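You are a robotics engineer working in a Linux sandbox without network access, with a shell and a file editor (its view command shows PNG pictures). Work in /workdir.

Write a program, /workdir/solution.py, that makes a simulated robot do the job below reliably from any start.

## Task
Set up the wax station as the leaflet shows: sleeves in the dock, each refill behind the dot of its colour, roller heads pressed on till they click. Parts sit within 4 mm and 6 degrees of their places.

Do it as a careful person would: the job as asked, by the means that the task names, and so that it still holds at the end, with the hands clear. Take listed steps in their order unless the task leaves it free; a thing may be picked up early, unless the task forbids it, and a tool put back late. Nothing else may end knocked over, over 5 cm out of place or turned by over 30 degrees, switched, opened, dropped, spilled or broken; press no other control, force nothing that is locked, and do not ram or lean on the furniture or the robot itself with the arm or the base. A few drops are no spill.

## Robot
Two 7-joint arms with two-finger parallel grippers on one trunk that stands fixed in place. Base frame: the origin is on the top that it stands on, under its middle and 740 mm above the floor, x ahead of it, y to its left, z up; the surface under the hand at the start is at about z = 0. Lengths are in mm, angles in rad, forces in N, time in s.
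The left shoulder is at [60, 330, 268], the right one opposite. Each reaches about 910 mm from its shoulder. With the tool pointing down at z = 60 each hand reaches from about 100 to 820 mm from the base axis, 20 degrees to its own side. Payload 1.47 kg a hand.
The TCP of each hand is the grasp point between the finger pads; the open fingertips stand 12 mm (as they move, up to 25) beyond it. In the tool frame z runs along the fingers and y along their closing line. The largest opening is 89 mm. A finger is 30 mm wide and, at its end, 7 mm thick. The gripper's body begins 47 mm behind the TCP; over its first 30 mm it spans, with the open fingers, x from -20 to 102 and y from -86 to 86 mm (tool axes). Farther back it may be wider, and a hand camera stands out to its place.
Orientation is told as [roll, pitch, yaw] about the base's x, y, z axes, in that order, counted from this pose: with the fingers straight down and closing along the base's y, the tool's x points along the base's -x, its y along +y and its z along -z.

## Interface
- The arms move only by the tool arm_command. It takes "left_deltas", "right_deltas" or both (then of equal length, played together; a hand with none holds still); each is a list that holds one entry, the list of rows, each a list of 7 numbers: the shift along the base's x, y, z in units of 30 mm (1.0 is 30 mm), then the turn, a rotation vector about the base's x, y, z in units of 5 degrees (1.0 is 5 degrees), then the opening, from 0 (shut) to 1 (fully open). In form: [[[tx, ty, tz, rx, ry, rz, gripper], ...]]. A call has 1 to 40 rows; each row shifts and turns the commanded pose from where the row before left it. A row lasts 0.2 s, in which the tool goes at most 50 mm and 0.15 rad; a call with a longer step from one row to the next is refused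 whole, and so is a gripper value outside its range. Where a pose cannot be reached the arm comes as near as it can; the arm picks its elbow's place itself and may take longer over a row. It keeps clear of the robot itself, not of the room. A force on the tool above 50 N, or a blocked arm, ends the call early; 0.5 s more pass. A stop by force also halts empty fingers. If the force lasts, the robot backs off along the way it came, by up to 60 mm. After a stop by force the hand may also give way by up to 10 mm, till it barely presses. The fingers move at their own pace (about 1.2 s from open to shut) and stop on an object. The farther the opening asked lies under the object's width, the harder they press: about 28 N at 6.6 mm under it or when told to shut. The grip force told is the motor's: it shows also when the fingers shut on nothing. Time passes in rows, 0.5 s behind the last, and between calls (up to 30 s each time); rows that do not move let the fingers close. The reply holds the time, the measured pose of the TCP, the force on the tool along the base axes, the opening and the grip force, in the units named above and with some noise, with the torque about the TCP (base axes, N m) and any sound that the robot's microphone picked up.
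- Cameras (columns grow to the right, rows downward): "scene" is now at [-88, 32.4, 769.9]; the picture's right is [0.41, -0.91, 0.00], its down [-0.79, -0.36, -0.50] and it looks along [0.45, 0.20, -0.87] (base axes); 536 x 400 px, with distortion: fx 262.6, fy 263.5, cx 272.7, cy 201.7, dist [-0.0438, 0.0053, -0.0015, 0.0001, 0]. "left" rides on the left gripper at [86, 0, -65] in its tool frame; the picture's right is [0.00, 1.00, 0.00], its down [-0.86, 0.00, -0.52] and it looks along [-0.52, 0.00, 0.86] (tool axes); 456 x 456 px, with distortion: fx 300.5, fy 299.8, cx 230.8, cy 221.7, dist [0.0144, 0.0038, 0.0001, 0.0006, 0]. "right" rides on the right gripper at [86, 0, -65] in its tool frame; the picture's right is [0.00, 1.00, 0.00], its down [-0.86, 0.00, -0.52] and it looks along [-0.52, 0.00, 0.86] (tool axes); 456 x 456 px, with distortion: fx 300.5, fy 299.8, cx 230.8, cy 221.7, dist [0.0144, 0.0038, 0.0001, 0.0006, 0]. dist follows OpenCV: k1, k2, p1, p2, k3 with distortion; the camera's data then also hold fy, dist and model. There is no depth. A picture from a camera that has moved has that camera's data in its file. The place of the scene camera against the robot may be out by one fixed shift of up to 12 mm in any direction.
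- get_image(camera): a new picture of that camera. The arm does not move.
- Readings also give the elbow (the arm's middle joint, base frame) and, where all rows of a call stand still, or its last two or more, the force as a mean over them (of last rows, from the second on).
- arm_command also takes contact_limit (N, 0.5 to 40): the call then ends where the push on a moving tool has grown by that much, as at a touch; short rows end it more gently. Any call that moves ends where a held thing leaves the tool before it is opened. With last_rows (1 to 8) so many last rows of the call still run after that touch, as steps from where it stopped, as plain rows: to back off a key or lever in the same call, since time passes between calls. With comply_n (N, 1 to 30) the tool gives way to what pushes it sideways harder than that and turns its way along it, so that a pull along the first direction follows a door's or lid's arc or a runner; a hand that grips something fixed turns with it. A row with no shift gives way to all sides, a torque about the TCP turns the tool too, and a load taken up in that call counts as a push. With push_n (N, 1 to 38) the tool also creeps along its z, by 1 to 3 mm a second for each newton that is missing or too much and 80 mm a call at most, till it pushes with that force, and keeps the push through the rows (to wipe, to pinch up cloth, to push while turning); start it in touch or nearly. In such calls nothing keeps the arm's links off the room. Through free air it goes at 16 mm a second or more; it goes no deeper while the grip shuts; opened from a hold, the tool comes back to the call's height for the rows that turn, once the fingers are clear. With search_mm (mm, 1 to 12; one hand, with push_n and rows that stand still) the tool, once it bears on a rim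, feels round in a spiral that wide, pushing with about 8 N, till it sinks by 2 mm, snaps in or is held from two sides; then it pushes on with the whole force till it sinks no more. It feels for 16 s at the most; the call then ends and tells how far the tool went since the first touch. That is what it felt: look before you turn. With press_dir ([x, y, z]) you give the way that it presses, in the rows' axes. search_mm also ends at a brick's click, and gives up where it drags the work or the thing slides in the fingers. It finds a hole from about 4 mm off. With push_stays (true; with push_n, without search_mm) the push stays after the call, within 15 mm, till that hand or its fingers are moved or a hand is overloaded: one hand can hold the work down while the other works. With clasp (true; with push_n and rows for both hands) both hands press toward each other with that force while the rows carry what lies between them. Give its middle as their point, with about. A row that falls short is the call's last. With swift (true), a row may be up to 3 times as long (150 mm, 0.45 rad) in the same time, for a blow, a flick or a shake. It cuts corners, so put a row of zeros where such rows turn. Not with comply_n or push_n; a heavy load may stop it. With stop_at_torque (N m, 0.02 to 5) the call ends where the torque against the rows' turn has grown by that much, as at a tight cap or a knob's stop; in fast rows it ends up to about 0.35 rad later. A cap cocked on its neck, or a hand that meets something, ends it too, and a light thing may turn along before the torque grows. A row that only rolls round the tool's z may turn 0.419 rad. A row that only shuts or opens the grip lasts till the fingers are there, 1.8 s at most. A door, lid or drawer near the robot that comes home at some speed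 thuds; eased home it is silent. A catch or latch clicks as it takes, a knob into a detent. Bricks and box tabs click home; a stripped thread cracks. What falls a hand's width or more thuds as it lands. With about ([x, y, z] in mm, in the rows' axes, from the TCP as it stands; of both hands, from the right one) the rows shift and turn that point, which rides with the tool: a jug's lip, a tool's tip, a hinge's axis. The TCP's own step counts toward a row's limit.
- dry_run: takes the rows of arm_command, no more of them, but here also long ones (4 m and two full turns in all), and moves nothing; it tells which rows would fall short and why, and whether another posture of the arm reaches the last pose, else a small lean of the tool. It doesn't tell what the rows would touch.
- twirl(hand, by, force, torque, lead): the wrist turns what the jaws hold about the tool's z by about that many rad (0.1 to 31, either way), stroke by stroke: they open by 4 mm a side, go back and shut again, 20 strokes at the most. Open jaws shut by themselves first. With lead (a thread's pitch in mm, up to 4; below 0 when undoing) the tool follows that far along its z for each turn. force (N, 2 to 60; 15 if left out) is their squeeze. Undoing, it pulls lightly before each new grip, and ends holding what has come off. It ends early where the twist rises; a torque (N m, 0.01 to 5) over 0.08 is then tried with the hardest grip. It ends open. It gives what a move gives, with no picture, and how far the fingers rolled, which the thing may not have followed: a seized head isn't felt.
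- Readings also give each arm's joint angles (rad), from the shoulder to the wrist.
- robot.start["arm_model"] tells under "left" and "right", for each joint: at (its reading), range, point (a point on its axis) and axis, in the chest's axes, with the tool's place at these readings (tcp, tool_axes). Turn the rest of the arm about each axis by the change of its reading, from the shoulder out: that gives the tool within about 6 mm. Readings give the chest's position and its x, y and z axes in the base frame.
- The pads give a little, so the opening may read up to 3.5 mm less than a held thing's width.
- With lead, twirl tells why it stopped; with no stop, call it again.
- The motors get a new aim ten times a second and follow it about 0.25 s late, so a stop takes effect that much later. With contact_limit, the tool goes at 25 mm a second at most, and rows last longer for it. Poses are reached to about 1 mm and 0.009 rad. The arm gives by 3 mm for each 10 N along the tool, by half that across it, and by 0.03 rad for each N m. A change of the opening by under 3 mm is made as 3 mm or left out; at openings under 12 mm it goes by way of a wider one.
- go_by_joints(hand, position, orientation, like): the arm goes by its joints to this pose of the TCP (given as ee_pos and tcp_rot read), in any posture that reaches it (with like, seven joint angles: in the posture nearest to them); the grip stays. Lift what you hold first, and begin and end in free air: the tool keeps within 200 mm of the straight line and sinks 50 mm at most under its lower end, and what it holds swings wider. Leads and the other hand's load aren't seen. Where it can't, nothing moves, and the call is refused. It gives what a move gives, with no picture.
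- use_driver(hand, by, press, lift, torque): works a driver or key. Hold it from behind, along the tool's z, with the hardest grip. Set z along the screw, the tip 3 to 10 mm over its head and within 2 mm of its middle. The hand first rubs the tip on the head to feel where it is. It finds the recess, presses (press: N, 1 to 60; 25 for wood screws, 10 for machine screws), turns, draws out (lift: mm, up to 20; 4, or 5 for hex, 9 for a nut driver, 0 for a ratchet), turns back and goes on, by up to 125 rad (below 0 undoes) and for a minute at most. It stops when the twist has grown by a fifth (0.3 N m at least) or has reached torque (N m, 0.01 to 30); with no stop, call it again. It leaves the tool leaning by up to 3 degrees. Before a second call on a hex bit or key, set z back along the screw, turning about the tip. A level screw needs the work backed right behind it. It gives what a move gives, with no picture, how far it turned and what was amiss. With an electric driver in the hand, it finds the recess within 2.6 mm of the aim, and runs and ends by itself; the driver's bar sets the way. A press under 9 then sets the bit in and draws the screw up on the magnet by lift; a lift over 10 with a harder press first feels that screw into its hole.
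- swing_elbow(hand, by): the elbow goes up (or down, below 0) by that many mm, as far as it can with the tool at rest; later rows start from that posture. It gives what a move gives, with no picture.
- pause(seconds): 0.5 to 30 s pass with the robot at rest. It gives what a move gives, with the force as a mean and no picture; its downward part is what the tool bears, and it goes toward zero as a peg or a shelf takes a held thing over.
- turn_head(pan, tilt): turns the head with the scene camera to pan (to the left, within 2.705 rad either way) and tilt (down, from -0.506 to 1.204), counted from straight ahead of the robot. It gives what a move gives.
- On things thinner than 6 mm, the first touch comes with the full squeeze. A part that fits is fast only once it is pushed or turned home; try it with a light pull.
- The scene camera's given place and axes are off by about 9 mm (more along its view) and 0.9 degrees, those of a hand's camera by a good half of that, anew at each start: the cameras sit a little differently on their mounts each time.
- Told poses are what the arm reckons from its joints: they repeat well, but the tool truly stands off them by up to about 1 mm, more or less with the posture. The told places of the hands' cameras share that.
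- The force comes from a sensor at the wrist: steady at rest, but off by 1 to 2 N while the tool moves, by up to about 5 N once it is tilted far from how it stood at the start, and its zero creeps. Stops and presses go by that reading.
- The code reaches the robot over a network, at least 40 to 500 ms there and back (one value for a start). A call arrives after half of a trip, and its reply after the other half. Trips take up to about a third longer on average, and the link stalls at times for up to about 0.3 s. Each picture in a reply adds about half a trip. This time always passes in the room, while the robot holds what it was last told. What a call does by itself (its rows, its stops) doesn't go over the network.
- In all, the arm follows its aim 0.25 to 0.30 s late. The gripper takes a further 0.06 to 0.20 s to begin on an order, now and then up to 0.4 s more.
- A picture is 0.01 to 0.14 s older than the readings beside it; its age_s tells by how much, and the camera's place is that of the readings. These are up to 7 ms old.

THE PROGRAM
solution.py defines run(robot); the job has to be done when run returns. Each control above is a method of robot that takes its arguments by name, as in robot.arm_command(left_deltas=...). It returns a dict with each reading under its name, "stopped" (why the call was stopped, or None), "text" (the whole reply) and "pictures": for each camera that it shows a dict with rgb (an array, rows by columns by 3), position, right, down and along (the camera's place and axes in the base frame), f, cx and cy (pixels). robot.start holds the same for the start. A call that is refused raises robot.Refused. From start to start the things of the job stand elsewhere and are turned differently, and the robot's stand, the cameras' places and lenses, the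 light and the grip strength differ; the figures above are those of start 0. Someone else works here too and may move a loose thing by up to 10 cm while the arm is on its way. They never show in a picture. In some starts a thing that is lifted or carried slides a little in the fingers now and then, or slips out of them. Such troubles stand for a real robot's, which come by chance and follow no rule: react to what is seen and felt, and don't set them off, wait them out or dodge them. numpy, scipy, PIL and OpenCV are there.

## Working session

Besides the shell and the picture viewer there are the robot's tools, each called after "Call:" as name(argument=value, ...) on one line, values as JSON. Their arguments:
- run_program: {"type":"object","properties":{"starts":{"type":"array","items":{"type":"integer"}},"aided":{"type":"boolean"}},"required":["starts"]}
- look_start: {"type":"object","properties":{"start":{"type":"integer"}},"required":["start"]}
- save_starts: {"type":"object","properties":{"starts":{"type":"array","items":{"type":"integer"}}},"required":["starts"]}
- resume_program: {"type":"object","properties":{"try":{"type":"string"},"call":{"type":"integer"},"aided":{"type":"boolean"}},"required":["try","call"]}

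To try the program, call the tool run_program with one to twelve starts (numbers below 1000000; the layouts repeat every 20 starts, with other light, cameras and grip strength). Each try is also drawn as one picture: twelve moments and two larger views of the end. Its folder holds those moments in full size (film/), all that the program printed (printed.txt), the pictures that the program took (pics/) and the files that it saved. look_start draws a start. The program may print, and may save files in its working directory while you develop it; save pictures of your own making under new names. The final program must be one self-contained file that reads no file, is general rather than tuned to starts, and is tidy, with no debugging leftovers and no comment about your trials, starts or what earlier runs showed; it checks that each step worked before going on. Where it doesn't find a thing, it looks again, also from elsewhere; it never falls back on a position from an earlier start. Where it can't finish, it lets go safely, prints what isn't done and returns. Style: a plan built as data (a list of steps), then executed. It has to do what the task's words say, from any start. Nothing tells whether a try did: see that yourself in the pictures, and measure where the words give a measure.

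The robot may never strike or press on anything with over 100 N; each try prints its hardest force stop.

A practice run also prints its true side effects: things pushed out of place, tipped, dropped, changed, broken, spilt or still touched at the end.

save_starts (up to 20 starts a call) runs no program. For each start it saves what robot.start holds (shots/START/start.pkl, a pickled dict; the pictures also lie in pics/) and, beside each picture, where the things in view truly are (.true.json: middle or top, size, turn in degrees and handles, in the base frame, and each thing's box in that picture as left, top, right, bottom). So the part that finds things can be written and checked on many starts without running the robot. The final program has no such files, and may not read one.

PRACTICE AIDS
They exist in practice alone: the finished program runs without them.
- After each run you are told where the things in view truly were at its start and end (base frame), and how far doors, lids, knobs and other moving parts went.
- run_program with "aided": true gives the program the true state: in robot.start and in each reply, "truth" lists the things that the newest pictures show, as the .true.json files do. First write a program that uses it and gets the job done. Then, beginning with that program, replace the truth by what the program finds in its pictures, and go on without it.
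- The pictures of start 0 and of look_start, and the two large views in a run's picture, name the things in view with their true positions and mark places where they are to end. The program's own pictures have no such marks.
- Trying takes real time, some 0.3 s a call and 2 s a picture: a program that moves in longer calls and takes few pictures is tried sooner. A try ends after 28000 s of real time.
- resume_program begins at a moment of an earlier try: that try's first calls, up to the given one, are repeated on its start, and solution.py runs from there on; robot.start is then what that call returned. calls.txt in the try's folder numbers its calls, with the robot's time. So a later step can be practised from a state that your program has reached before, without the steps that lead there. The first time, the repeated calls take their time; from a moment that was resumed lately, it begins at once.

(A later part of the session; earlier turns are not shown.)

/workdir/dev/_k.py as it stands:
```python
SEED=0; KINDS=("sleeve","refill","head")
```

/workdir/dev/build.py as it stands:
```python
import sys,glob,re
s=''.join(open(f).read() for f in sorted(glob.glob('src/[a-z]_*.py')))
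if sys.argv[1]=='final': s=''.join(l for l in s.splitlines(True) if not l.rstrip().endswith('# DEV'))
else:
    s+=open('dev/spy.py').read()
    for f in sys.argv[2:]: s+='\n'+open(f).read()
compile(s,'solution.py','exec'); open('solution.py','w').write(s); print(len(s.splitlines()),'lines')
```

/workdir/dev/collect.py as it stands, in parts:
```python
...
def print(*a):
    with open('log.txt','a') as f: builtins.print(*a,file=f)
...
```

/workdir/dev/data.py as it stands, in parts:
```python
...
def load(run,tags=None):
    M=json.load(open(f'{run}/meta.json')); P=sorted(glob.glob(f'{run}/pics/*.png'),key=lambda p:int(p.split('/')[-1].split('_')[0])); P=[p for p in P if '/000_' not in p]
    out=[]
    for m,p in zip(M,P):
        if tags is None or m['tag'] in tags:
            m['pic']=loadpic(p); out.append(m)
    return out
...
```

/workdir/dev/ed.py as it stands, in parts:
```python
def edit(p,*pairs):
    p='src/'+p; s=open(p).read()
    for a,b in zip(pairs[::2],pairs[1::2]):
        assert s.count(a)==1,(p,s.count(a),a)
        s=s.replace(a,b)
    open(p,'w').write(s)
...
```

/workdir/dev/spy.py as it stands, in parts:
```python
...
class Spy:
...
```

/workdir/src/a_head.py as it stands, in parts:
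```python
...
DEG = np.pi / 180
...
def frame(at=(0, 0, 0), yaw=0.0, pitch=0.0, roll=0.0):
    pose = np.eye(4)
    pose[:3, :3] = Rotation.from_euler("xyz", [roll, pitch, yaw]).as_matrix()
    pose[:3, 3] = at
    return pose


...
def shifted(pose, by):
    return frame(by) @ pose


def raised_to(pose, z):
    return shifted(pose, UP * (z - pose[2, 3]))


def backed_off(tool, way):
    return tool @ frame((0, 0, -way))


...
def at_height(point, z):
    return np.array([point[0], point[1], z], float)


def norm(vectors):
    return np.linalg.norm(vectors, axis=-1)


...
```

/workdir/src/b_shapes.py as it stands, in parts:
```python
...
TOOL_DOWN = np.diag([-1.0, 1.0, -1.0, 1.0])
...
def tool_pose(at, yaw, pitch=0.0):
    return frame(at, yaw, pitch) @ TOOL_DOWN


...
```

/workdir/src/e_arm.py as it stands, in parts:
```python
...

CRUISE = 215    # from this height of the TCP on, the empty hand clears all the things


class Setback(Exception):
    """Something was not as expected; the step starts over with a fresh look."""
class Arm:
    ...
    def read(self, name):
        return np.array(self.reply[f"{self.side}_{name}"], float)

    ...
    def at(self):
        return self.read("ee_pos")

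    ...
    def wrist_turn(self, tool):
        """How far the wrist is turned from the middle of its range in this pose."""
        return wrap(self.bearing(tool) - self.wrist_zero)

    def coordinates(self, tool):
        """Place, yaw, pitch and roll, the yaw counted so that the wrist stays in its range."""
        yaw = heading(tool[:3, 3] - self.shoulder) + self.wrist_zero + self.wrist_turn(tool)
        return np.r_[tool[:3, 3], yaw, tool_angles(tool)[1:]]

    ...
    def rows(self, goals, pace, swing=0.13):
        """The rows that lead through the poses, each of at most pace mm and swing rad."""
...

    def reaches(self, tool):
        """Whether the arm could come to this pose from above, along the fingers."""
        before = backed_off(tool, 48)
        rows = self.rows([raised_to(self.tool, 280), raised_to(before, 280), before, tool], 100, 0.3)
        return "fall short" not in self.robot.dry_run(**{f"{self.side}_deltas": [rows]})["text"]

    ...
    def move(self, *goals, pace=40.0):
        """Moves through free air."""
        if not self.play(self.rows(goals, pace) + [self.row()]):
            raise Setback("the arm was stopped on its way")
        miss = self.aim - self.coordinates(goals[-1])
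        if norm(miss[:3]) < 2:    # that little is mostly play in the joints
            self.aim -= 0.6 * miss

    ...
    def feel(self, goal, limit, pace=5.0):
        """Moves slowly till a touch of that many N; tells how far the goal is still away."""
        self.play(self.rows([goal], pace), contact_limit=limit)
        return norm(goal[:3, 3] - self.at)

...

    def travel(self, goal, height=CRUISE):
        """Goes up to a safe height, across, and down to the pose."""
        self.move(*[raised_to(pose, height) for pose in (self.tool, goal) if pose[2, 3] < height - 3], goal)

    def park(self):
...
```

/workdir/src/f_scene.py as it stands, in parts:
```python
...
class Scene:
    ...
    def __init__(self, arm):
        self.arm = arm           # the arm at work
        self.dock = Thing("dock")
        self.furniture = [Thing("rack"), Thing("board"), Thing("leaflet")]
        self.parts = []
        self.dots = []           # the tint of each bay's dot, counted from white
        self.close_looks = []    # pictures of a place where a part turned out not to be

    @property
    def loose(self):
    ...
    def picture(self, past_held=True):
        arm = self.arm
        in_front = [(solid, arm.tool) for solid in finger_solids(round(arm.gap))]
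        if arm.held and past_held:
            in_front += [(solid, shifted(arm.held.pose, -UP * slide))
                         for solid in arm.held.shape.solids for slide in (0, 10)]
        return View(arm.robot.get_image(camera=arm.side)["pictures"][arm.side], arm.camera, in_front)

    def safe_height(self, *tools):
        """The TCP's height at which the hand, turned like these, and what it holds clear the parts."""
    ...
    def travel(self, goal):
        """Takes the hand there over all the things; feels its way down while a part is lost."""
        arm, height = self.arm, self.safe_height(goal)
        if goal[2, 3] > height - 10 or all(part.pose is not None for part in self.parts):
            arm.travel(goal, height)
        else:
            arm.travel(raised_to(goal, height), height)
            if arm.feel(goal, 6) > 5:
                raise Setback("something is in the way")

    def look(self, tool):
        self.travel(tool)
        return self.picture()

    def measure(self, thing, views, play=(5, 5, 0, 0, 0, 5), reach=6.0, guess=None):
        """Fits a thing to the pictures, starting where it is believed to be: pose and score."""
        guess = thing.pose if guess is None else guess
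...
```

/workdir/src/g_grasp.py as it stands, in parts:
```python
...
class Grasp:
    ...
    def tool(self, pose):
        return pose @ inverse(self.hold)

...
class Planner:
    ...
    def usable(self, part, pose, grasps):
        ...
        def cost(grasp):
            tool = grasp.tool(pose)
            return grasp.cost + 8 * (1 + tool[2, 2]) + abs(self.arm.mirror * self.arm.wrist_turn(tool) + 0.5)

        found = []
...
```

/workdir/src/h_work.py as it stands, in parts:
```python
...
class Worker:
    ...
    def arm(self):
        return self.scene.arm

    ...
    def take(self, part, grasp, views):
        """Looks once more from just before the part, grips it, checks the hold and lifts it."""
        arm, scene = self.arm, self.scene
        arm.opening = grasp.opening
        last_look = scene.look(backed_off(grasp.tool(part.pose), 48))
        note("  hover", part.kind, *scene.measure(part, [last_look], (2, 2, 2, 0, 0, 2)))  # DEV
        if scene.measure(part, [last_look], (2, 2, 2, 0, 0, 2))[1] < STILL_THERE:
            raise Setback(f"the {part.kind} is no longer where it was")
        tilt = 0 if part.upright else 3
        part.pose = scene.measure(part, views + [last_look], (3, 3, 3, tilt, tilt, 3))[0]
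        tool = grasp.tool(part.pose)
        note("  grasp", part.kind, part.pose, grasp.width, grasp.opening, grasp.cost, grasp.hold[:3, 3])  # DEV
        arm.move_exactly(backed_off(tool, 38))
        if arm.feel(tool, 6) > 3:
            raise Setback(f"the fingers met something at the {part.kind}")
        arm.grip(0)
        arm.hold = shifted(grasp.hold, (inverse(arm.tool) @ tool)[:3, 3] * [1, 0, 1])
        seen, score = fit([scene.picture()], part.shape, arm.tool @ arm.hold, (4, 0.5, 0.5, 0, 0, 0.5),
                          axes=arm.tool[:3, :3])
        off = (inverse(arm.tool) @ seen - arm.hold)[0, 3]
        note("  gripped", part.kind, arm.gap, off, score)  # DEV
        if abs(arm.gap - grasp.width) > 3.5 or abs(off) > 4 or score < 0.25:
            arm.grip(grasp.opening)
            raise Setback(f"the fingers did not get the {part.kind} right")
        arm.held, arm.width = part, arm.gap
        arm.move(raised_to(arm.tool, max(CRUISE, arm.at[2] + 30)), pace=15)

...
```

```bash
cd /workdir && awk -F'[# ]' '$2>=53 && $2<=66' runs/020_start17/trace.txt; sed -n 56,68p runs/020_start17/calls.txt | cut -c1-250; python3 -c "
import pickle; s=pickle.load(open('shots/17/start.pkl','rb'))
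for j in s['arm_model']['left']: print(j, s['arm_model']['left'][j] if isinstance(s['arm_model']['left'],dict) else '')"
```

```text
#54 103.6 left 19 {} [215.00 388.60 220.40] [-0.11 -5.21 135.22] [0.00 -0.40 0.30] 88.80 [-191.90 332.00 427.10] [-0.02 -1.18 -0.16 2.85 -0.21 1.53 -0.85]
#56 107.0 left 14 {} [190.60 352.40 215.20] [0.00 12.89 -144.90] [0.10 -0.30 -0.10] 88.80 [-223.00 237.00 263.00] [-0.28 -1.76 0.19 3.02 0.12 1.67 0.34]
#59 108.5 left 20 {} [192.80 355.00 215.50] [0.00 12.03 -152.58] [0.00 -0.20 0.30] 54.00 [-224.10 240.10 272.10] [-0.28 -1.73 0.13 3.02 0.09 1.65 0.20]
#61 109.4 left 17 {} [192.70 354.90 215.40] [0.00 12.03 -152.58] [0.00 -0.50 0.10] 54.00 [-224.10 240.10 272.10] [-0.28 -1.74 0.13 3.02 0.09 1.65 0.20]
#62 110.2 left 17 {} [192.70 354.90 215.40] [0.00 12.03 -152.58] [-0.10 -0.20 0.20] 54.00 [-224.10 240.10 272.10] [-0.28 -1.74 0.13 3.02 0.09 1.65 0.20]
#63 111.0 left 17 {} [192.70 354.90 215.40] [0.00 12.03 -152.58] [0.00 -0.40 0.10] 54.00 [-224.10 240.10 272.10] [-0.28 -1.74 0.13 3.02 0.09 1.65 0.20]
#64 112.1 right 2 {} [259.20 -560.10 340.10] [0.17 0.00 -120.09] [-0.50 -0.40 -0.20] 88.80 [-129.90 -437.10 471.00] [0.36 -0.95 -0.71 2.21 -0.57 1.72 -1.25]
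#65 113.5 left 4 {} [192.40 354.60 330.00] [0.00 12.03 -152.46] [0.00 -0.30 -0.10] 54.00 [-207.10 237.10 361.10] [-0.32 -1.43 0.08 2.63 0.04 1.73 0.19]
#66 117.5 left 17 {} [309.30 594.40 332.60] [0.11 25.10 89.90] [-0.20 -0.50 0.00] 88.80 [-60.10 534.80 446.90] [0.84 -0.99 -1.15 1.81 -0.45 1.87 -1.75]
56 107.0 s arm_command
57 107.0 s get_image
58 107.5 s dry_run
59 108.5 s arm_command
60 108.6 s get_image
61 109.4 s arm_command
62 110.2 s arm_command
63 111.0 s arm_command
64 112.1 s arm_command
65 113.5 s arm_command
66 117.5 s arm_command
67 117.5 s get_image
68 119.4 s arm_command
at [1.0636, -0.39479, -0.38642, 2.05739, -0.14626, 1.45351, -2.4185]
range [[-3.05433, 3.05433], [-2.02458, 2.05949], [-3.05433, 3.05433], [-0.05236, 3.15905], [-3.05433, 3.05433], [-1.65806, 3.10669], [-3.05433, 3.05433]]
point [[60.0, 330.0, 0.0], [60.0, 330.0, 0.0], [5.3, 428.5, 270.5], [44.4, 398.9, 289.2], [313.9, 176.8, 325.3], [313.9, 176.8, 325.3], [371.0, 126.5, 228.4]]
axis [[0.0, 0.0, -1.0], [0.8741, 0.4857, 0.0], [0.1868, -0.3362, -0.9231], [0.6407, 0.754, -0.1449], [-0.7456, 0.6561, 0.1168], [0.6606, 0.7508, -0.0002], [-0.0001, 0.0003, 1.0]]
slides [False, False, False, False, False, False, False]
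tcp [371.0, 126.5, 78.6]
tool_axes [[-1.0, -0.0015, -0.0001], [-0.0015, 1.0, -0.0003], [0.0001, -0.0003, -1.0]]
```

```bash
cd /workdir && cat > dev/_x.py <<'E'
def run(robot):
    robot = Spy(robot); worker = Worker(robot); robot.worker = worker; a = worker.left
    a.wrist_zero = 168 * DEG; a.aim = a.coordinates(a.tool)
    print(a.at, a.read('tcp_rot') / DEG)
    goal = tool_pose((220.6, 382.2, 143), 180 * DEG)
    for h in (215, 230, 250, 280):
        print(h, robot.dry_run(left_deltas=[a.rows([raised_to(a.tool, h), raised_to(goal, h), goal], 40)])['text'])
    a.travel(goal); print(a.reply['text'])
    a.travel(goal, 280); print(a.reply['text'])
    a.move(tool_pose((330, 330, 280), 90 * DEG))
    for z in (215, 250, 280):
      for pitch in (0, 15, -5):
        print('z', z, 'pitch', pitch)
        for r in (120, 140, 160, 180, 200):
            s = ''
            for yaw in range(-180, 180, 30):
                g = tool_pose((60 + r, 330, z), yaw * DEG, pitch * DEG)
                if abs(a.wrist_turn(g)) > 150 * DEG: s += ' '; continue
                t = robot.dry_run(left_deltas=[a.rows([shifted(g, (270 - r, 0, 0)), g], 100, 0.3)])['text']
                s += 'x' if 'fall short' in t else '.'
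            print('  ', r, s)
E
python3 dev/build.py dev dev/_x.py
```

```text
1347 lines
```

Call:
resume_program(try="020_start17", call=57, aided=true)

```text
start 17: the program ran to its end; ended at 140 s after 457 calls; force stops 0; side effects: none; picture: runs/021_start17/film.png
truly, at the start (base frame, mm): wax heater dock middle [277.0, 196.0, 23.0], turned -89.0 degrees; heater sleeve middle [231.0, 553.0, 56.0], turned 56.0 degrees; honey wax refill middle [289.0, -94.0, 66.0], turned -78.0 degrees; heater sleeve middle [220.0, 470.0, 56.0], turned -90.0 degrees; aloe wax refill middle [305.0, -165.0, 66.0], turned -78.0 degrees; heater sleeve middle [220.0, 382.0, 56.0], turned -90.0 degrees; berry wax refill middle [274.0, -24.0, 66.0], turned -78.0 degrees; roller head middle [194.0, -33.0, 21.0], turned -78.0 degrees; roller head middle [211.0, -112.0, 21.0], turned -78.0 degrees; roller head middle [228.0, -190.0, 21.0], turned -78.0 degrees; wax station leaflet middle [479.0, 155.0, 133.0], turned -94.0 degrees; wax refill board middle [250.0, -103.0, 15.0], turned -78.0 degrees
truly, at the end (base frame, mm): wax heater dock middle [277.0, 196.0, 23.0], turned -89.0 degrees; heater sleeve middle [284.0, 274.0, 68.0], turned -89.0 degrees; honey wax refill middle [289.0, -94.0, 66.0], turned -78.0 degrees; heater sleeve middle [220.0, 470.0, 56.0], turned -90.0 degrees; aloe wax refill middle [305.0, -165.0, 66.0], turned -78.0 degrees; heater sleeve middle [220.0, 382.0, 56.0], turned -90.0 degrees; berry wax refill middle [274.0, -24.0, 66.0], turned -78.0 degrees; roller head middle [194.0, -33.0, 21.0], turned -78.0 degrees; roller head middle [211.0, -112.0, 21.0], turned -78.0 degrees; roller head middle [228.0, -190.0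, 21.0], turned -78.0 degrees; wax station leaflet middle [479.0, 155.0, 133.0], turned -94.0 degrees; heater sleeve board middle [220.0, 470.0, 3.0], turned -90.0 degrees
2]
left_finger_gap: 88.8
left_finger_force: 0.0
left_joint angles: [-0.183, -1.23, -0.141, 3.091, -0.143, 1.279, -0.19]
left_elbow: [-196.2, 290.0, 415.0]
right_ee_pos: [259.5, -560.0, 340.1]
right_tcp_rot: [0.003, 0.0, -2.096]
right_wrist_force: [-0.4, -0.5, -0.2]
right_wrist_torque: [0.08, -0.05, -0.01]
right_finger_gap: 88.8
right_finger_force: 0.0
right_joint angles: [0.356, -0.949, -0.712, 2.208, -0.567, 1.717, -1.25]
right_elbow: [-129.9, -437.1, 471.1]
left joints allow a turn about the tool's z of: [2.618, -3.142]
chest position: [-0.1, 0.1, 267.9]
chest axes: [[1.0, 0.0, 0.0], [0.0, 1.0, 0.0], [0.0, 0.0, 1.0]]
head pan, tilt: [0.38, 1.058]
time: 112.2
left_ee_pos: [220.7, 382.1, 143.2]
left_tcp_rot: [0.007, -0.002, -3.142]
left_wrist_force: [0.2, -0.3, 0.3]
left_wrist_torque: [0.04, 0.04, 0.01]
left_finger_gap: 88.8
left_finger_force: 0.0
left_joint angles: [-0.185, -1.22, -0.152, 3.087, -0.141, 1.278, -0.195]
left_elbow: [-194.0, 290.0, 417.0]
right_ee_pos: [259.4, -560.0, 340.1]
right_tcp_rot: [0.003, 0.0, -2.096]
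right_wrist_force: [-0.4, -0.5, -0.1]
right_wrist_torque: [0.09, -0.05, 0.0]
right_finger_gap: 88.8
right_finger_force: 0.1
right_joint angles: [0.356, -0.949, -0.712, 2.208, -0.567, 1.717, -1.25]
right_elbow: [-129.9, -437.1, 471.1]
left joints allow a turn about the tool's z of: [2.618, -3.142]
chest position: [-0.1, 0.1, 267.9]
chest axes: [[1.0, 0.0, 0.0], [0.0, 1.0, 0.0], [0.0, 0.0, 1.0]]
head pan, tilt: [0.38, 1.058]
z 215 pitch 0
   120 ..xxx  xxxx.
   140 ...x.  ..x..
   160 .....  .....
   180 .....  .....
   200 .....  .....
z 215 pitch 15
   120 xxxxx  .xxxx
   140 x.xx.  ..xx.
   160 .....  .....
   180 .....  .....
   200 .....  .....
z 215 pitch -5
   120 ..xxx  xxxx.
   140 ...x.  xxx..
   160 .....  .....
   180 .....  .....
   200 .....  .....
z 250 pitch 0
   120 ..xx.  .xxx.
   140 .....  .....
   160 .....  .....
   180 .....  .....
   200 .....  .....
z 250 pitch 15
   120 ..xx.  ..xx.
   140 .....  .....
   160 .....  .....
   180 .....  .....
   200 .....  .....
z 250 pitch -5
   120 ...xx  .xx..
   140 .....  .....
   160 .....  .....
   180 .....  .....
   200 .....  .....
z 280 pitch 0
   120 ...x.  ..x..
   140 .....  .....
   160 .....  .....
   180 .....  .....
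   200 .....  .....
z 280 pitch 15
   120 ...x.  ..x..
   140 .....  .....
   160 .....  .....
   180 .....  .....
   200 .....  .....
z 280 pitch -5
   120 ...x.  ..x..
   140 .....  .....
   160 .....  .....
   180 .....  .....
   200 .....  .....
```

```bash
cd /workdir && head -30 runs/021_start17/printed.txt | cut -c1-420
```

```text
[190.4 352.4 215.2] [   0.           12.89155039 -144.90102639]
215 every row is in reach
230 every row is in reach
250 every row is in reach
280 every row is in reach
time: 109.6
left_ee_pos: [220.7, 382.5, 143.7]
left_tcp_rot: [-0.004, 0.0, 3.141]
left_wrist_force: [0.1, -0.2, 0.4]
left_wrist_torque: [0.01, 0.02, 0.02]
left_finger_gap: 88.8
left_finger_force: 0.0
left_joint angles: [-0.183, -1.23, -0.141, 3.091, -0.143, 1.279, -0.19]
left_elbow: [-196.2, 290.0, 415.0]
right_ee_pos: [259.5, -560.0, 340.1]
right_tcp_rot: [0.003, 0.0, -2.096]
right_wrist_force: [-0.4, -0.5, -0.2]
right_wrist_torque: [0.08, -0.05, -0.01]
right_finger_gap: 88.8
right_finger_force: 0.0
right_joint angles: [0.356, -0.949, -0.712, 2.208, -0.567, 1.717, -1.25]
right_elbow: [-129.9, -437.1, 471.1]
left joints allow a turn about the tool's z of: [2.618, -3.142]
chest position: [-0.1, 0.1, 267.9]
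chest axes: [[1.0, 0.0, 0.0], [0.0, 1.0, 0.0], [0.0, 0.0, 1.0]]
head pan, tilt: [0.38, 1.058]
time: 112.2
left_ee_pos: [220.7, 382.1, 143.2]
left_tcp_rot: [0.007, -0.002, -3.142]
left_wrist_force: [0.2, -0.3, 0.3]
```

```bash
cd /workdir && python3 - <<'E'
exec(open('dev/ed.py').read())
edit('e_arm.py',
'''CRUISE = 215    # from this height of the TCP on, the empty hand clears all the things
''','''CRUISE = 215        # from this height of the TCP on, the empty hand clears all the things
ELBOW_ROOM = 190    # from this far off its shoulder's axis on, the hand can turn freely
''',
'''    def reaches(self, tool):
        """Whether the arm could come to this pose from above, along the fingers."""
        before = backed_off(tool, 48)
        rows = self.rows([raised_to(self.tool, 280), raised_to(before, 280), before, tool], 100, 0.3)
''','''    def route(self, goal, height):
        """The poses on the way up to a height, across round the shoulder, and down to a goal."""
        start, end = (raised_to(pose, max(height, pose[2, 3])) for pose in (self.tool, goal))
        poses = [start]
        for stop in np.linspace(self.coordinates(start), self.coordinates(end), 7):
            away = at_height(stop[:3] - self.shoulder, 0)
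            if norm(away) < ELBOW_ROOM:
                poses.append(frame(stop[:3] + away * (ELBOW_ROOM / norm(away) - 1), *stop[3:]) @ TOOL_DOWN)
        return poses[int(self.at[2] > height - 3):] + [end] * int(goal[2, 3] < height - 3) + [goal]

    def reaches(self, tool):
        """Whether the arm could come to this pose from above, along the fingers."""
        rows = self.rows(self.route(backed_off(tool, 48), 260) + [tool], 100, 0.3)
''',
'''        """Goes up to a safe height, across, and down to the pose."""
        self.move(*[raised_to(pose, height) for pose in (self.tool, goal) if pose[2, 3] < height - 3], goal)
''','''        self.move(*self.route(goal, height))
''','def travel(self, goal, height=CRUISE):','def travel(self, goal, height):')
edit('f_scene.py',
'''            arm.travel(raised_to(goal, height), height)
            if arm.feel(goal, 6) > 5:
                raise Setback("something is in the way")

    def look(self, tool):
        self.travel(tool)
        return self.picture()
''','''            arm.travel(raised_to(goal, height), height)
            arm.feel(goal, 6)
        if norm(arm.at - goal[:3, 3]) > 5:
            raise Setback("the hand did not get there")

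    def look(self, tool):
        """A picture from this pose over the things, or from as near it as the hand gets."""
        self.arm.travel(tool, self.safe_height(tool))
        return self.picture()
''',
'''        self.close_looks = []    # pictures of a place where a part turned out not to be
''','''        self.close_looks = []    # pictures of a place where a part turned out not to be
        self.in_vain = []        # poses of the tool in which it failed to get a part
''')
edit('h_work.py',
'''        last_look = scene.look(backed_off(grasp.tool(part.pose), 48))
''','''        scene.in_vain.append(grasp.tool(part.pose))
        scene.travel(backed_off(grasp.tool(part.pose), 48))
        last_look = scene.picture()
''',
'''        arm.held, arm.width = part, arm.gap
''','''        scene.in_vain.pop()
        arm.held, arm.width = part, arm.gap
''')
edit('g_grasp.py',
'''            return grasp.cost + 8 * (1 + tool[2, 2]) + abs(self.arm.mirror * self.arm.wrist_turn(tool) + 0.5)
''','''            awkward = 8 * (1 + tool[2, 2]) + abs(self.arm.mirror * self.arm.wrist_turn(tool) + 0.5)
            failures = sum(norm(tool[:3, 3] - other[:3, 3]) < 25 and tool[:3, 0] @ other[:3, 0] > 0.95
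                           for other in self.scene.in_vain)
            return grasp.cost + awkward + 5 * failures
''')
E
grep -n "\.travel(\|\.look(" src/*.py; python3 dev/build.py dev dev/_k.py dev/lay.py
```

```text
src/e_arm.py:136:        self.travel(tool_pose((260, 560 * self.mirror, 340), 120 * self.mirror * DEG), height=340)
src/f_scene.py:56:            arm.travel(goal, height)
src/f_scene.py:58:            arm.travel(raised_to(goal, height), height)
src/f_scene.py:65:        self.arm.travel(tool, self.safe_height(tool))
src/f_scene.py:98:                views.append(self.look(viewpoint((x, y, 0), distance, yaw * DEG, pitch * DEG)))
src/f_scene.py:148:        views = views + [self.look(viewpoint(self.dock.top + [x, y * arm.mirror, 0], distance,
src/f_scene.py:229:        views = [self.look(viewpoint(top, 190, tool_angles(tools[1])[0], -5 * DEG)), self.look(tools[0])]
src/f_scene.py:256:            views = [self.look(over @ frame((back, 0, 0))) for back in (-45, 35)]
src/h_work.py:125:        scene.travel(backed_off(grasp.tool(part.pose), 48))
src/h_work.py:164:            view = scene.look(raised_to(over_seat(0, (-55, 0)), scene.safe_height()))
src/h_work.py:171:            scene.travel(over_seat(entry + 22))
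src/h_work.py:219:            scene.travel(backed_off(touch, 20))
src/h_work.py:233:        self.scene.travel(shifted(tool, UP * 25))
1382 lines
```

Call:
run_program(starts=[17,2,3,0,5,6,8,10], aided=true)

```text
start 17: the program ran to its end; ended at 391 s after 809 calls; force stops 0; side effects: wax heater0 is still touched; picture: runs/022_start17/film.png
truly, at the start (base frame, mm): wax heater dock middle [277.0, 196.0, 23.0], turned -89.0 degrees; heater sleeve middle [231.0, 553.0, 56.0], turned 56.0 degrees; honey wax refill middle [289.0, -94.0, 66.0], turned -78.0 degrees; heater sleeve middle [220.0, 470.0, 56.0], turned -90.0 degrees; aloe wax refill middle [305.0, -165.0, 66.0], turned -78.0 degrees; heater sleeve middle [220.0, 382.0, 56.0], turned -90.0 degrees; berry wax refill middle [274.0, -24.0, 66.0], turned -78.0 degrees; roller head middle [194.0, -33.0, 21.0], turned -78.0 degrees; roller head middle [211.0, -112.0, 21.0], turned -78.0 degrees; roller head middle [228.0, -190.0, 21.0], turned -78.0 degrees; wax station leaflet middle [479.0, 155.0, 133.0], turned -94.0 degrees; wax refill board middle [250.0, -103.0, 15.0], turned -78.0 degrees
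truly, at the end (base frame, mm): wax heater dock middle [277.0, 196.0, 23.0], turned -89.0 degrees; heater sleeve middle [127.0, 123.0, 67.0], turned -31.0 degrees; honey wax refill middle [289.0, -94.0, 66.0], turned -78.0 degrees; heater sleeve middle [286.0, 196.0, 68.0], turned 91.0 degrees; aloe wax refill middle [305.0, -165.0, 66.0], turned -78.0 degrees; heater sleeve middle [284.0, 274.0, 68.0], turned -89.0 degrees; berry wax refill middle [379.0, -265.0, 12.0], turned -60.0 degrees; roller head middle [194.0, -33.0, 21.0], turned -78.0 degrees; roller head middle [211.0, -112.0, 21.0], turned -78.0 degrees; roller head middle [228.0, -190.0, 21.0], turned -78.0 degrees; wax refill board middle [250.0, -103.0, 15.0], turned -78.0 degrees; wax station leaflet middle [484.0, 161.0, 133.0], turned -93.0 degrees; heater sleeve board middle [220.0, 470.0, 3.0], turned -90.0 degrees
Not done: sleeve in bay 3, because the hand did not get there.
Not done: refill in bay 1, because the hand did not get there.
Not done: refill in bay 2, because the hand did not get there.
Not done: refill in bay 3, because there is no sleeve in bay 3.
Not done: head in bay 1, because there is no refill in bay 1.
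Not done: head in bay 2, because there is no refill in bay 2.
Not done: head in bay 3, because there is no refill in bay 3.
Not done: taking the hands away, because the hand did not get there.

start 2: the program ran to its end; ended at 717 s after 442 calls; force stops 0; side effects: none; picture: runs/022_start2/film.png
truly, at the start (base frame, mm): wax heater dock middle [349.0, 135.0, 23.0], turned -91.0 degrees; heater sleeve middle [308.0, 540.0, 56.0], turned 38.0 degrees; honey wax refill middle [360.0, -140.0, 66.0], turned -90.0 degrees; heater sleeve middle [320.0, 420.0, 56.0], turned -90.0 degrees; aloe wax refill middle [360.0, -212.0, 66.0], turned -90.0 degrees; heater sleeve middle [320.0, 332.0, 56.0], turned -90.0 degrees; berry wax refill middle [360.0, -68.0, 66.0], turned -90.0 degrees; roller head middle [280.0, -60.0, 21.0], turned -90.0 degrees; roller head middle [280.0, -140.0, 21.0], turned -90.0 degrees; roller head middle [298.0, -235.0, 21.0], turned 76.0 degrees; wax station leaflet middle [582.0, 129.0, 133.0], turned -92.0 degrees; wax refill board middle [320.0, -140.0, 15.0], turned -90.0 degrees
truly, at the end (base frame, mm): wax heater dock middle [349.0, 135.0, 23.0], turned -91.0 degrees; heater sleeve middle [356.0, 56.0, 68.0], turned -92.0 degrees; honey wax refill middle [358.0, 214.0, 88.0], turned -91.0 degrees; heater sleeve middle [358.0, 135.0, 68.0], turned -91.0 degrees; aloe wax refill middle [358.0, 136.0, 88.0], turned -91.0 degrees; heater sleeve middle [359.0, 213.0, 68.0], turned -91.0 degrees; berry wax refill middle [355.0, 57.0, 88.0], turned 88.0 degrees; roller head middle [358.0, 214.0, 153.0], turned -91.0 degrees; roller head middle [358.0, 136.0, 153.0], turned -92.0 degrees; roller head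 middle [355.0, 57.0, 153.0], turned 88.0 degrees; heater sleeve board middle [320.0, 420.0, 3.0], turned -90.0 degrees

start 3: the program ran to its end; ended at 1128 s after 557 calls; force stops 0; side effects: none; picture: runs/022_start3/film.png
truly, at the start (base frame, mm): wax heater dock middle [335.0, 175.0, 23.0], turned -79.0 degrees; heater sleeve middle [306.0, 563.0, 56.0], turned 151.0 degrees; honey wax refill middle [369.0, -100.0, 66.0], turned -85.0 degrees; heater sleeve middle [320.0, 470.0, 56.0], turned -90.0 degrees; aloe wax refill middle [375.0, -172.0, 66.0], turned -85.0 degrees; heater sleeve middle [317.0, 369.0, 56.0], turned 11.0 degrees; berry wax refill middle [363.0, -29.0, 66.0], turned -85.0 degrees; roller head middle [282.0, -28.0, 21.0], turned -85.0 degrees; roller head middle [289.0, -107.0, 21.0], turned -85.0 degrees; roller head middle [296.0, -187.0, 21.0], turned -85.0 degrees; wax station leaflet middle [558.0, 188.0, 133.0], turned -91.0 degrees; wax refill board middle [329.0, -104.0, 15.0], turned -85.0 degrees
truly, at the end (base frame, mm): wax heater dock middle [336.0, 175.0, 23.0], turned -79.0 degrees; heater sleeve middle [328.0, 254.0, 68.0], turned 101.0 degrees; honey wax refill middle [328.0, 255.0, 88.0], turned 101.0 degrees; heater sleeve middle [359.0, 100.0, 68.0], turned -79.0 degrees; aloe wax refill middle [344.0, 178.0, 88.0], turned -79.0 degrees; heater sleeve middle [344.0, 178.0, 68.0], turned -79.0 degrees; berry wax refill middle [359.0, 100.0, 88.0], turned -79.0 degrees; roller head middle [328.0, 255.0, 153.0], turned -79.0 degrees; roller head middle [344.0, 178.0, 153.0], turned -79.0 degrees; roller head middle [359.0, 100.0, 153.0], turned -79.0 degrees

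start 0: the program ran to its end; ended at 767 s after 407 calls; force stops 0; side effects: none; picture: runs/022_start0/film.png
truly, at the start (base frame, mm): wax heater dock middle [366.0, 193.0, 23.0], turned -73.0 degrees; heater sleeve middle [307.0, 586.0, 56.0], turned -101.0 degrees; honey wax refill middle [360.0, -90.0, 66.0], turned -90.0 degrees; heater sleeve middle [304.0, 477.0, 56.0], turned -95.0 degrees; aloe wax refill middle [360.0, -162.0, 66.0], turned -90.0 degrees; heater sleeve middle [320.0, 382.0, 56.0], turned -90.0 degrees; berry wax refill middle [360.0, -18.0, 66.0], turned -90.0 degrees; roller head middle [280.0, -10.0, 21.0], turned -90.0 degrees; roller head middle [280.0, -90.0, 21.0], turned -90.0 degrees; roller head middle [280.0, -170.0, 21.0], turned -90.0 degrees; wax refill board middle [320.0, -90.0, 15.0], turned -90.0 degrees; wax station leaflet middle [572.0, 220.0, 133.0], turned -93.0 degrees
truly, at the end (base frame, mm): wax heater dock middle [366.0, 193.0, 23.0], turned -73.0 degrees; heater sleeve middle [374.0, 197.0, 68.0], turned 107.0 degrees; honey wax refill middle [350.0, 271.0, 88.0], turned 107.0 degrees; heater sleeve middle [397.0, 121.0, 68.0], turned -73.0 degrees; aloe wax refill middle [374.0, 197.0, 88.0], turned -73.0 degrees; heater sleeve middle [351.0, 271.0, 68.0], turned -73.0 degrees; berry wax refill middle [397.0, 122.0, 88.0], turned -73.0 degrees; roller head middle [350.0, 271.0, 153.0], turned -73.0 degrees; roller head middle [374.0, 197.0, 153.0], turned -73.0 degrees; roller head middle [397.0, 122.0, 153.0], turned -73.0 degrees; heater sleeve board middle [320.0, 470.0, 3.0], turned -90.0 degrees

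start 5: the program ran to its end; ended at 791 s after 465 calls; force stops 0; side effects: none; picture: runs/022_start5/film.png
truly, at the start (base frame, mm): wax heater dock middle [398.0, 134.0, 23.0], turned -92.0 degrees; heater sleeve middle [320.0, 508.0, 56.0], turned -90.0 degrees; honey wax refill middle [360.0, -140.0, 66.0], turned -90.0 degrees; heater sleeve middle [320.0, 420.0, 56.0], turned -90.0 degrees; aloe wax refill middle [360.0, -212.0, 66.0], turned -90.0 degrees; heater sleeve middle [320.0, 332.0, 56.0], turned -90.0 degrees; berry wax refill middle [360.0, -68.0, 66.0], turned -90.0 degrees; roller head middle [280.0, -60.0, 21.0], turned -90.0 degrees; roller head middle [280.0, -140.0, 21.0], turned -90.0 degrees; roller head middle [280.0, -220.0, 21.0], turned -90.0 degrees; wax station leaflet middle [573.0, 173.0, 133.0], turned -89.0 degrees; wax refill board middle [320.0, -140.0, 15.0], turned -90.0 degrees; heater sleeve board middle [320.0, 420.0, 3.0], turned -90.0 degrees
truly, at the end (base frame, mm): wax heater dock middle [398.0, 134.0, 23.0], turned -92.0 degrees; heater sleeve middle [404.0, 56.0, 68.0], turned -92.0 degrees; honey wax refill middle [410.0, 213.0, 88.0], turned -92.0 degrees; heater sleeve middle [407.0, 135.0, 68.0], turned -92.0 degrees; aloe wax refill middle [407.0, 135.0, 88.0], turned -92.0 degrees; heater sleeve middle [410.0, 212.0, 68.0], turned -92.0 degrees; berry wax refill middle [404.0, 57.0, 88.0], turned -91.0 degrees; roller head middle [410.0, 213.0, 153.0], turned -92.0 degrees; roller head middle [404.0, 57.0, 153.0], turned -91.0 degrees; roller head middle [407.0, 135.0, 153.0], turned -91.0 degrees; heater sleeve board middle [320.0, 420.0, 3.0], turned -90.0 degrees

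start 6: the program ran to its end; ended at 1670 s after 649 calls; force stops 0; side effects: none; picture: runs/022_start6/film.png
truly, at the start (base frame, mm): wax heater dock middle [399.0, 136.0, 23.0], turned -94.0 degrees; heater sleeve middle [320.0, 508.0, 56.0], turned -90.0 degrees; honey wax refill middle [360.0, -140.0, 66.0], turned -90.0 degrees; heater sleeve middle [301.0, 410.0, 56.0], turned 75.0 degrees; aloe wax refill middle [360.0, -212.0, 66.0], turned -90.0 degrees; heater sleeve middle [320.0, 332.0, 56.0], turned -90.0 degrees; berry wax refill middle [360.0, -68.0, 66.0], turned -90.0 degrees; roller head middle [280.0, -60.0, 21.0], turned -90.0 degrees; roller head middle [269.0, -130.0, 21.0], turned 2.0 degrees; roller head middle [280.0, -220.0, 21.0], turned -90.0 degrees; wax station leaflet middle [567.0, 108.0, 133.0], turned -90.0 degrees; wax refill board middle [320.0, -140.0, 15.0], turned -90.0 degrees; heater sleeve board middle [320.0, 420.0, 3.0], turned -90.0 degrees
truly, at the end (base frame, mm): wax heater dock middle [399.0, 136.0, 23.0], turned -94.0 degrees; heater sleeve middle [406.0, 136.0, 68.0], turned 86.0 degrees; honey wax refill middle [412.0, 214.0, 88.0], turned -94.0 degrees; heater sleeve middle [402.0, 57.0, 68.0], turned 86.0 degrees; aloe wax refill middle [406.0, 137.0, 88.0], turned -94.0 degrees; heater sleeve middle [413.0, 214.0, 68.0], turned -94.0 degrees; berry wax refill middle [402.0, 57.0, 88.0], turned -94.0 degrees; roller head middle [412.0, 214.0, 153.0], turned -94.0 degrees; roller head middle [185.0, -195.0, 26.0], turned -90.0 degrees; roller head middle [406.0, 137.0, 153.0], turned -94.0 degrees; heater sleeve board middle [320.0, 420.0, 3.0], turned -90.0 degrees
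Not done: head in bay 3, because the head was not found.

start 8: the program ran to its end; ended at 1721 s after 4983 calls; force stops 0; side effects: wax heater0 is still touched; picture: runs/022_start8/film.png
truly, at the start (base frame, mm): wax heater dock middle [338.0, 187.0, 23.0], turned -89.0 degrees; heater sleeve middle [305.0, 568.0, 56.0], turned -89.0 degrees; honey wax refill middle [360.0, -90.0, 66.0], turned -90.0 degrees; heater sleeve middle [321.0, 489.0, 56.0], turned -95.0 degrees; aloe wax refill middle [360.0, -162.0, 66.0], turned -90.0 degrees; heater sleeve middle [306.0, 380.0, 56.0], turned -129.0 degrees; berry wax refill middle [360.0, -18.0, 66.0], turned -90.0 degrees; roller head middle [280.0, -10.0, 21.0], turned -90.0 degrees; roller head middle [280.0, -90.0, 21.0], turned -90.0 degrees; roller head middle [280.0, -170.0, 21.0], turned -90.0 degrees; wax station leaflet middle [551.0, 250.0, 133.0], turned -94.0 degrees; wax refill board middle [320.0, -90.0, 15.0], turned -90.0 degrees; heater sleeve board middle [306.0, 480.0, 3.0], turned -89.0 degrees
truly, at the end (base frame, mm): wax heater dock middle [338.0, 187.0, 23.0], turned -89.0 degrees; heater sleeve middle [121.0, -125.0, 111.0], turned 60.0 degrees; honey wax refill middle [360.0, -90.0, 66.0], turned -90.0 degrees; roller head middle [280.0, -10.0, 21.0], turned -90.0 degrees; roller head middle [280.0, -90.0, 21.0], turned -90.0 degrees; roller head middle [280.0, -170.0, 21.0], turned -90.0 degrees; wax refill board middle [320.0, -90.0, 15.0], turned -90.0 degrees
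Not done: sleeve in bay 3, because the hand did not get there.
Not done: refill in bay 1, because the hand did not get there.
Not done: refill in bay 2, because the hand did not get there.
Not done: refill in bay 3, because there is no sleeve in bay 3.
Not done: head in bay 1, because there is no refill in bay 1.
Not done: head in bay 2, because there is no refill in bay 2.
Not done: head in bay 3, because there is no refill in bay 3.
Not done: taking the hands away, because the hand did not get there.

start 10: the program ran to its end; ended at 652 s after 388 calls; force stops 0; side effects: none; picture: runs/022_start10/film.png
truly, at the start (base frame, mm): wax heater dock middle [381.0, 188.0, 23.0], turned -86.0 degrees; heater sleeve middle [313.0, 569.0, 56.0], turned -94.0 degrees; honey wax refill middle [360.0, -90.0, 66.0], turned -90.0 degrees; heater sleeve middle [327.0, 491.0, 56.0], turned -166.0 degrees; aloe wax refill middle [360.0, -162.0, 66.0], turned -90.0 degrees; heater sleeve middle [296.0, 406.0, 56.0], turned -130.0 degrees; berry wax refill middle [360.0, -18.0, 66.0], turned -90.0 degrees; roller head middle [280.0, -10.0, 21.0], turned -90.0 degrees; roller head middle [280.0, -90.0, 21.0], turned -90.0 degrees; roller head middle [295.0, -189.0, 21.0], turned -179.0 degrees; wax station leaflet middle [561.0, 188.0, 133.0], turned -91.0 degrees; wax refill board middle [320.0, -90.0, 15.0], turned -90.0 degrees
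truly, at the end (base frame, mm): wax heater dock middle [381.0, 188.0, 23.0], turned -86.0 degrees; heater sleeve middle [388.0, 188.0, 68.0], turned 94.0 degrees; honey wax refill middle [382.0, 267.0, 88.0], turned -85.0 degrees; heater sleeve middle [383.0, 266.0, 68.0], turned 95.0 degrees; aloe wax refill middle [388.0, 188.0, 88.0], turned -86.0 degrees; heater sleeve middle [396.0, 110.0, 68.0], turned -86.0 degrees; berry wax refill middle [395.0, 109.0, 88.0], turned -86.0 degrees; roller head middle [382.0, 267.0, 153.0], turned -85.0 degrees; roller head middle [388.0, 188.0, 153.0], turned -86.0 degrees; roller head middle [395.0, 109.0, 153.0], turned -86.0 degrees; heater sleeve board middle [307.0, 481.0, 3.0], turned -94.0 degrees
```

```bash
cd /workdir && sed -i 's/ev\[:24\]/ev[:16]/' dev/sum.py && python3 dev/sum.py 022 | grep -E "^022|^    " | cut -c1-190
```

```text
022_start0
    #59 LAY sleeve <191.1 164.4 31.0 y-120.0 t90>(err -153.9 -260.9 -25.0 y-30.0) [85.11 45.00 -0.00] [60.00 -45.00 0.00]
    #83 LAY refill <162.6 -207.1 11.5 y-0.0 t90>(err -197.4 12.9 -54.5 y-90.0) [0.12 -60.00 0.00] [90.00 30.00 0.00]
    #100 LAY none head
    #172 STANDUP left sleeve <191.5 164.0 32.7 y0.3 t90>(err 0.4 -0.3 1.5 y-59.7) [60.09 -35.21 -0.44] <160.0 0.0 0.0 y-120.0 t0>(err -6.0 -121.0 19.0 y0.0) [60.00 55.00 -0.00]
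    #215 STANDUP left refill <162.6 -206.3 13.6 y-180.0 t92>(err 0.5 0.6 -0.1 y0.0) [90.88 36.62 1.46] <190.0 0.0 0.0 y180.0 t0>(err 28.0 149.0 46.0 y0.0) [90.00 -55.00 -0.00]
022_start10
    #47 LAY sleeve <85.1 100.1 19.0 y60.0 t90>(err -167.6 -330.9 -37.0 y10.0) [139.73 -40.00 -0.00] [-30.00 50.00 -0.00]
    #72 LAY refill <144.2 -166.5 11.5 y-0.0 t90>(err -215.8 -18.5 -54.5 y-90.0) [0.09 -60.00 0.00] [90.00 30.00 0.00]
    #79 LAY SETBACK the fingers did not get the refill right
    #97 LAY none head
    #173 STANDUP left sleeve <84.5 100.2 19.2 y60.2 t90>(err -0.1 0.4 0.0 y0.2) [-29.91 35.22 -0.12] <174.6 131.8 0.0 y-150.0 t0>(err 46.6 56.8 31.0 y-30.0) [120.00 -55.00 0.00]
022_start17
    #83 LAY sleeve <101.1 80.2 31.0 y-46.3 t90>(err -93.9 -258.5 -25.0 y43.7) [-123.83 -35.00 0.00] [60.00 55.00 -0.00]
    #92 ! ['the left forearm leant on something, up to 56 N', 'hardest press of base, trunk or arm so far: 54 N', 'stopped in row 14 (left hand): the arm was blocked (forearm on something ou
    #93 ! ['the left forearm leant on something, up to 26 N', 'hardest press of base, trunk or arm so far: 54 N'] [143.80 153.50 46.70] 54.40
    #94 ! ['the left forearm leant on something, up to 24 N', 'hardest press of base, trunk or arm so far: 54 N'] [165.70 188.70 75.10] 54.40
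    #95 ! ['hardest press of base, trunk or arm so far: 54 N'] [280.80 -15.70 238.60] 88.80
    #97 ! ['hardest press of base, trunk or arm so far: 54 N'] [235.70 2.80 227.30] 88.80
    #106 LAY refill <328.6 -293.2 11.5 y120.0 t90>(err 73.8 -99.2 -54.5 y18.0) [12.27 -55.00 -0.00] [30.00 35.00 0.00]
    #107 ! ['hardest press of base, trunk or arm so far: 54 N'] [218.40 -35.10 124.70] 60.80
    #109 ! ['hardest press of base, trunk or arm so far: 54 N'] [226.80 -33.50 119.80] 60.80
    #110 ! ['hardest press of base, trunk or arm so far: 54 N'] [226.70 -34.20 119.20] 60.80
    #111 ! ['hardest press of base, trunk or arm so far: 54 N'] [257.20 -27.70 97.30] 60.80
    #112 ! ['hardest press of base, trunk or arm so far: 54 N'] [256.90 -27.80 97.40] 48.80
    #114 ! ['hardest press of base, trunk or arm so far: 54 N'] [256.80 -27.40 215.50] 48.80
    #115 ! ['hardest press of base, trunk or arm so far: 54 N'] [406.30 -248.70 54.10] 48.80
    #116 ! ['hardest press of base, trunk or arm so far: 54 N'] [406.20 -249.20 29.00] 48.80
    #117 ! ['hardest press of base, trunk or arm so far: 54 N'] [406.20 -249.20 28.90] 65.20
022_start2
    #47 LAY sleeve <258.9 197.5 19.0 y-60.0 t90>(err -104.4 -159.5 -37.0 y30.0) [-51.89 -60.00 0.00] [-150.00 30.00 0.00]
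    #69 LAY refill <217.1 58.3 11.5 y-90.0 t90>(err -200.9 126.3 -54.5 y-0.0) [0.10 -60.00 0.00] [180.00 30.00 0.00]
    #84 LAY none head
    #154 STANDUP left sleeve <258.2 197.2 20.0 y-60.0 t90>(err -0.1 -0.7 1.0 y-0.0) [-150.13 34.91 -0.14] <160.0 -50.0 0.0 y-150.0 t0>(err -55.0 -223.0 31.0 y90.0) [120.00 -55.00 0.00]
    #247 STANDUP left refill <216.5 55.7 12.8 y-90.8 t90>(err -1.5 -0.5 0.3 y-0.8) [178.98 35.46 -0.43] <190.0 0.0 0.0 y180.0 t0>(err 30.0 -57.0 46.0 y-90.0) [90.00 -55.00 -0.00]
    #252 SETBACK refill in bay 3 the arm does not reach there
    #273 STANDUP left refill <216.6 55.7 13.0 y-90.8 t91>(err -1.4 -0.5 0.3 y-0.8) [179.22 35.67 0.03] <190.0 0.0 0.0 y180.0 t0>(err 30.0 -57.0 46.0 y-90.0) [90.00 -55.00 -0.00]
    #278 SETBACK refill in bay 3 the arm does not reach there
    #299 STANDUP left refill <217.1 55.6 12.8 y-90.8 t91>(err -0.9 -0.6 -0.0 y-0.8) [179.59 35.77 0.59] <190.0 0.0 0.0 y180.0 t0>(err 30.0 -57.0 46.0 y-90.0) [90.00 -55.00 -0.00]
022_start3
    #46 LAY sleeve <170.1 153.6 19.0 y90.0 t90>(err -196.9 -215.4 -37.0 y79.0) [-179.86 -60.00 0.00] [180.00 30.00 0.00]
    #79 LAY refill <71.2 -2.2 11.5 y90.0 t90>(err -233.8 26.8 -54.5 y-5.0) [5.12 -60.00 0.00] [0.00 30.00 -0.00]
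    #87 ! ['the left forearm leant on something, up to 52 N', 'hardest press of base, trunk or arm so far: 50 N', 'stopped in row 20 (left hand): the arm was blocked (forearm on something ou
    #87 LAY SETBACK the arm was stopped on its way
    #90 ! ['hardest press of base, trunk or arm so far: 50 N'] [114.30 22.70 57.00] 48.80
    #91 ! ['hardest press of base, trunk or arm so far: 50 N'] [114.10 22.50 41.30] 48.80
    #92 ! ['hardest press of base, trunk or arm so far: 50 N'] [114.10 22.50 41.20] 65.20
    #93 ! ['hardest press of base, trunk or arm so far: 50 N'] [102.30 43.40 84.70] 65.20
    #94 ! ['hardest press of base, trunk or arm so far: 50 N'] [259.70 -559.40 340.50] 88.80
    #95 ! ['hardest press of base, trunk or arm so far: 50 N'] [102.30 43.90 330.20] 65.20
    #96 ! ['hardest press of base, trunk or arm so far: 50 N'] [309.90 -166.50 332.50] 88.80
    #98 ! ['hardest press of base, trunk or arm so far: 50 N'] [309.80 24.80 333.70] 88.80
    #100 ! ['hardest press of base, trunk or arm so far: 50 N'] [309.50 214.40 333.70] 88.80
    #102 ! ['hardest press of base, trunk or arm so far: 50 N'] [309.80 404.40 333.60] 88.80
    #104 ! ['hardest press of base, trunk or arm so far: 50 N'] [309.60 594.80 333.20] 88.80
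    #106 ! ['hardest press of base, trunk or arm so far: 50 N'] [275.10 -122.20 215.30] 88.80
022_start5
    #41 LAY sleeve <291.4 122.8 19.0 y120.0 t90>(err -71.9 -234.2 -37.0 y30.0) [-179.97 -60.00 0.00] [-150.00 30.00 0.00]
    #56 LAY none refill
    #60 LAY none head
    #132 STANDUP left sleeve <311.8 135.2 20.5 y-59.9 t91>(err 2.5 -0.9 0.8 y0.1) [30.34 -35.73 -0.44] <190.0 -0.0 0.0 y-30.0 t0>(err -76.0 -111.0 31.0 y30.0) [60.00 55.00 -0.00]
    #155 ! ['stopped in row 7 (left hand): the held thing left the tool'] [191.80 -1.60 173.60] 13.60
    #155 SETBACK sleeve in bay 3 it slipped out of the fingers
    #178 STANDUP left sleeve <210.1 -17.3 20.8 y-40.7 t91>(err 3.5 -0.2 1.1 y0.3) [49.22 4.18 -0.65] <215.0 43.3 19.0 y-30.0 t90>(err 16.0 55.0 0.0 y11.0) [60.00 5.00 0.00]
    #197 STANDUP left sleeve <215.3 42.2 19.5 y-30.0 t89>(err 2.3 -0.1 1.4 y-0.0) [60.31 -33.89 -0.57] <190.0 -0.0 0.0 y-30.0 t0>(err 2.0 1.0 31.0 y-0.0) [60.00 55.00 -0.00]
    #358 ! ['heard: thud', 'stopped in row 5 (left hand): the held thing left the tool'] [327.80 -21.40 233.20] 0.00
    #358 SETBACK head in bay 2 it slipped out of the fingers
    #413 STANDUP left head <321.5 30.3 14.1 y-100.8 t93>(err 1.8 -0.9 0.5 y0.2) [-10.71 -27.53 -0.12] <190.0 7.5 5.3 y-0.0 t30>(err -115.0 -34.0 5.2 y-79.0) [90.00 35.00 0.00]
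022_start6
    #34 LAY none sleeve
    #46 LAY refill <172.3 174.3 11.5 y120.0 t90>(err -238.0 213.3 -54.5 y30.0) [-179.72 60.00 0.00] [30.00 -30.00 0.00]
    #72 LAY head <185.4 -210.2 25.5 y-16.3 t90>(err -94.6 24.8 4.5 y73.7) [1.95 -35.00 0.00] [90.00 55.00 0.00]
    #161 ! ['heard: thud', 'stopped in row 10 (left hand): the held thing left the tool'] [339.70 299.80 245.90] 14.00
    #161 SETBACK sleeve in bay 3 it slipped out of the fingers
    #180 STANDUP left sleeve <327.6 246.0 20.4 y-49.6 t91>(err 0.5 0.6 0.3 y-0.6) [-139.43 36.27 0.26] <190.0 0.0 0.0 y120.0 t0>(err -99.0 -213.0 31.0 y-11.0) [30.00 -55.00 0.00]
    #227 STANDUP left refill <171.2 173.4 16.8 y-60.8 t93>(err -0.4 -0.9 2.0 y-0.8) [29.26 2.19 0.66] <190.0 58.0 11.5 y-0.0 t90>(err 69.0 -146.0 -0.5 y60.0) [90.00 5.00 0.00]
    #248 STANDUP left refill <188.8 56.9 15.5 y0.3 t93>(err 0.2 -1.0 0.5 y0.3) [91.47 -37.90 -1.89] <190.0 -0.0 0.0 y60.0 t0>(err 1.0 -0.0 46.0 y60.0) [150.00 55.00 0.00]
    #374 SETBACK head in bay 2 the head is not where it was seen
    #459 SETBACK head in bay 3 the head was not found
    #475 SETBACK head in bay 3 the head is not where it was seen
    #516 SETBACK head in bay 3 the head was not found
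    #532 SETBACK head in bay 3 the head is not where it was seen
    #573 SETBACK head in bay 3 the head was not found
    #589 SETBACK head in bay 3 the head is not where it was seen
    #605 SETBACK head in bay 3 the head is not where it was seen
022_start8
    #50 LAY sleeve <84.8 11.0 19.0 y120.0 t90>(err -177.9 -344.0 -37.0 y69.0) [-179.34 60.00 0.00] [-150.00 -30.00 0.00]
    #77 LAY refill <122.8 -183.2 11.5 y-0.0 t90>(err -237.2 -35.2 -54.5 y-90.0) [-0.07 -60.00 0.00] [90.00 30.00 0.00]
    #84 ! ['stopped in row 6 (left hand): the held thing left the tool'] [340.60 -17.70 174.10] 24.40
    #84 LAY SETBACK it slipped out of the fingers
    #102 LAY none head
    #180 STANDUP left sleeve <84.9 11.8 20.2 y119.7 t90>(err 0.3 -0.4 1.0 y-0.3) [29.73 35.16 0.02] <122.8 -125.2 0.0 y-120.0 t0>(err -5.2 -162.2 31.0 y-60.0) [150.00 -55.00 0.00]
    #199 STANDUP left sleeve <122.1 -124.4 -0.6 y-120.3 t1>(err 0.8 0.3 -0.6 y-0.3) [59.70 9.51 -0.13] <321.3 -289.9 0.0 y-60.0 t0>(err 200.3 -164.9 -0.0 y60.0) [120.00 10.00 0.00]
    #207 SETBACK sleeve in bay 3 the hand did not get there
    #406 SETBACK sleeve in bay 3 the hand did not get there
    #605 SETBACK sleeve in bay 3 the hand did not get there
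    #804 SETBACK sleeve in bay 3 the hand did not get there
    #1003 SETBACK sleeve in bay 3 the hand did not get there
    #1202 SETBACK sleeve in bay 3 the hand did not get there
    #1401 SETBACK sleeve in bay 3 the hand did not get there
    #1600 SETBACK sleeve in bay 3 the hand did not get there
    #1799 SETBACK refill in bay 1 the hand did not get there
```

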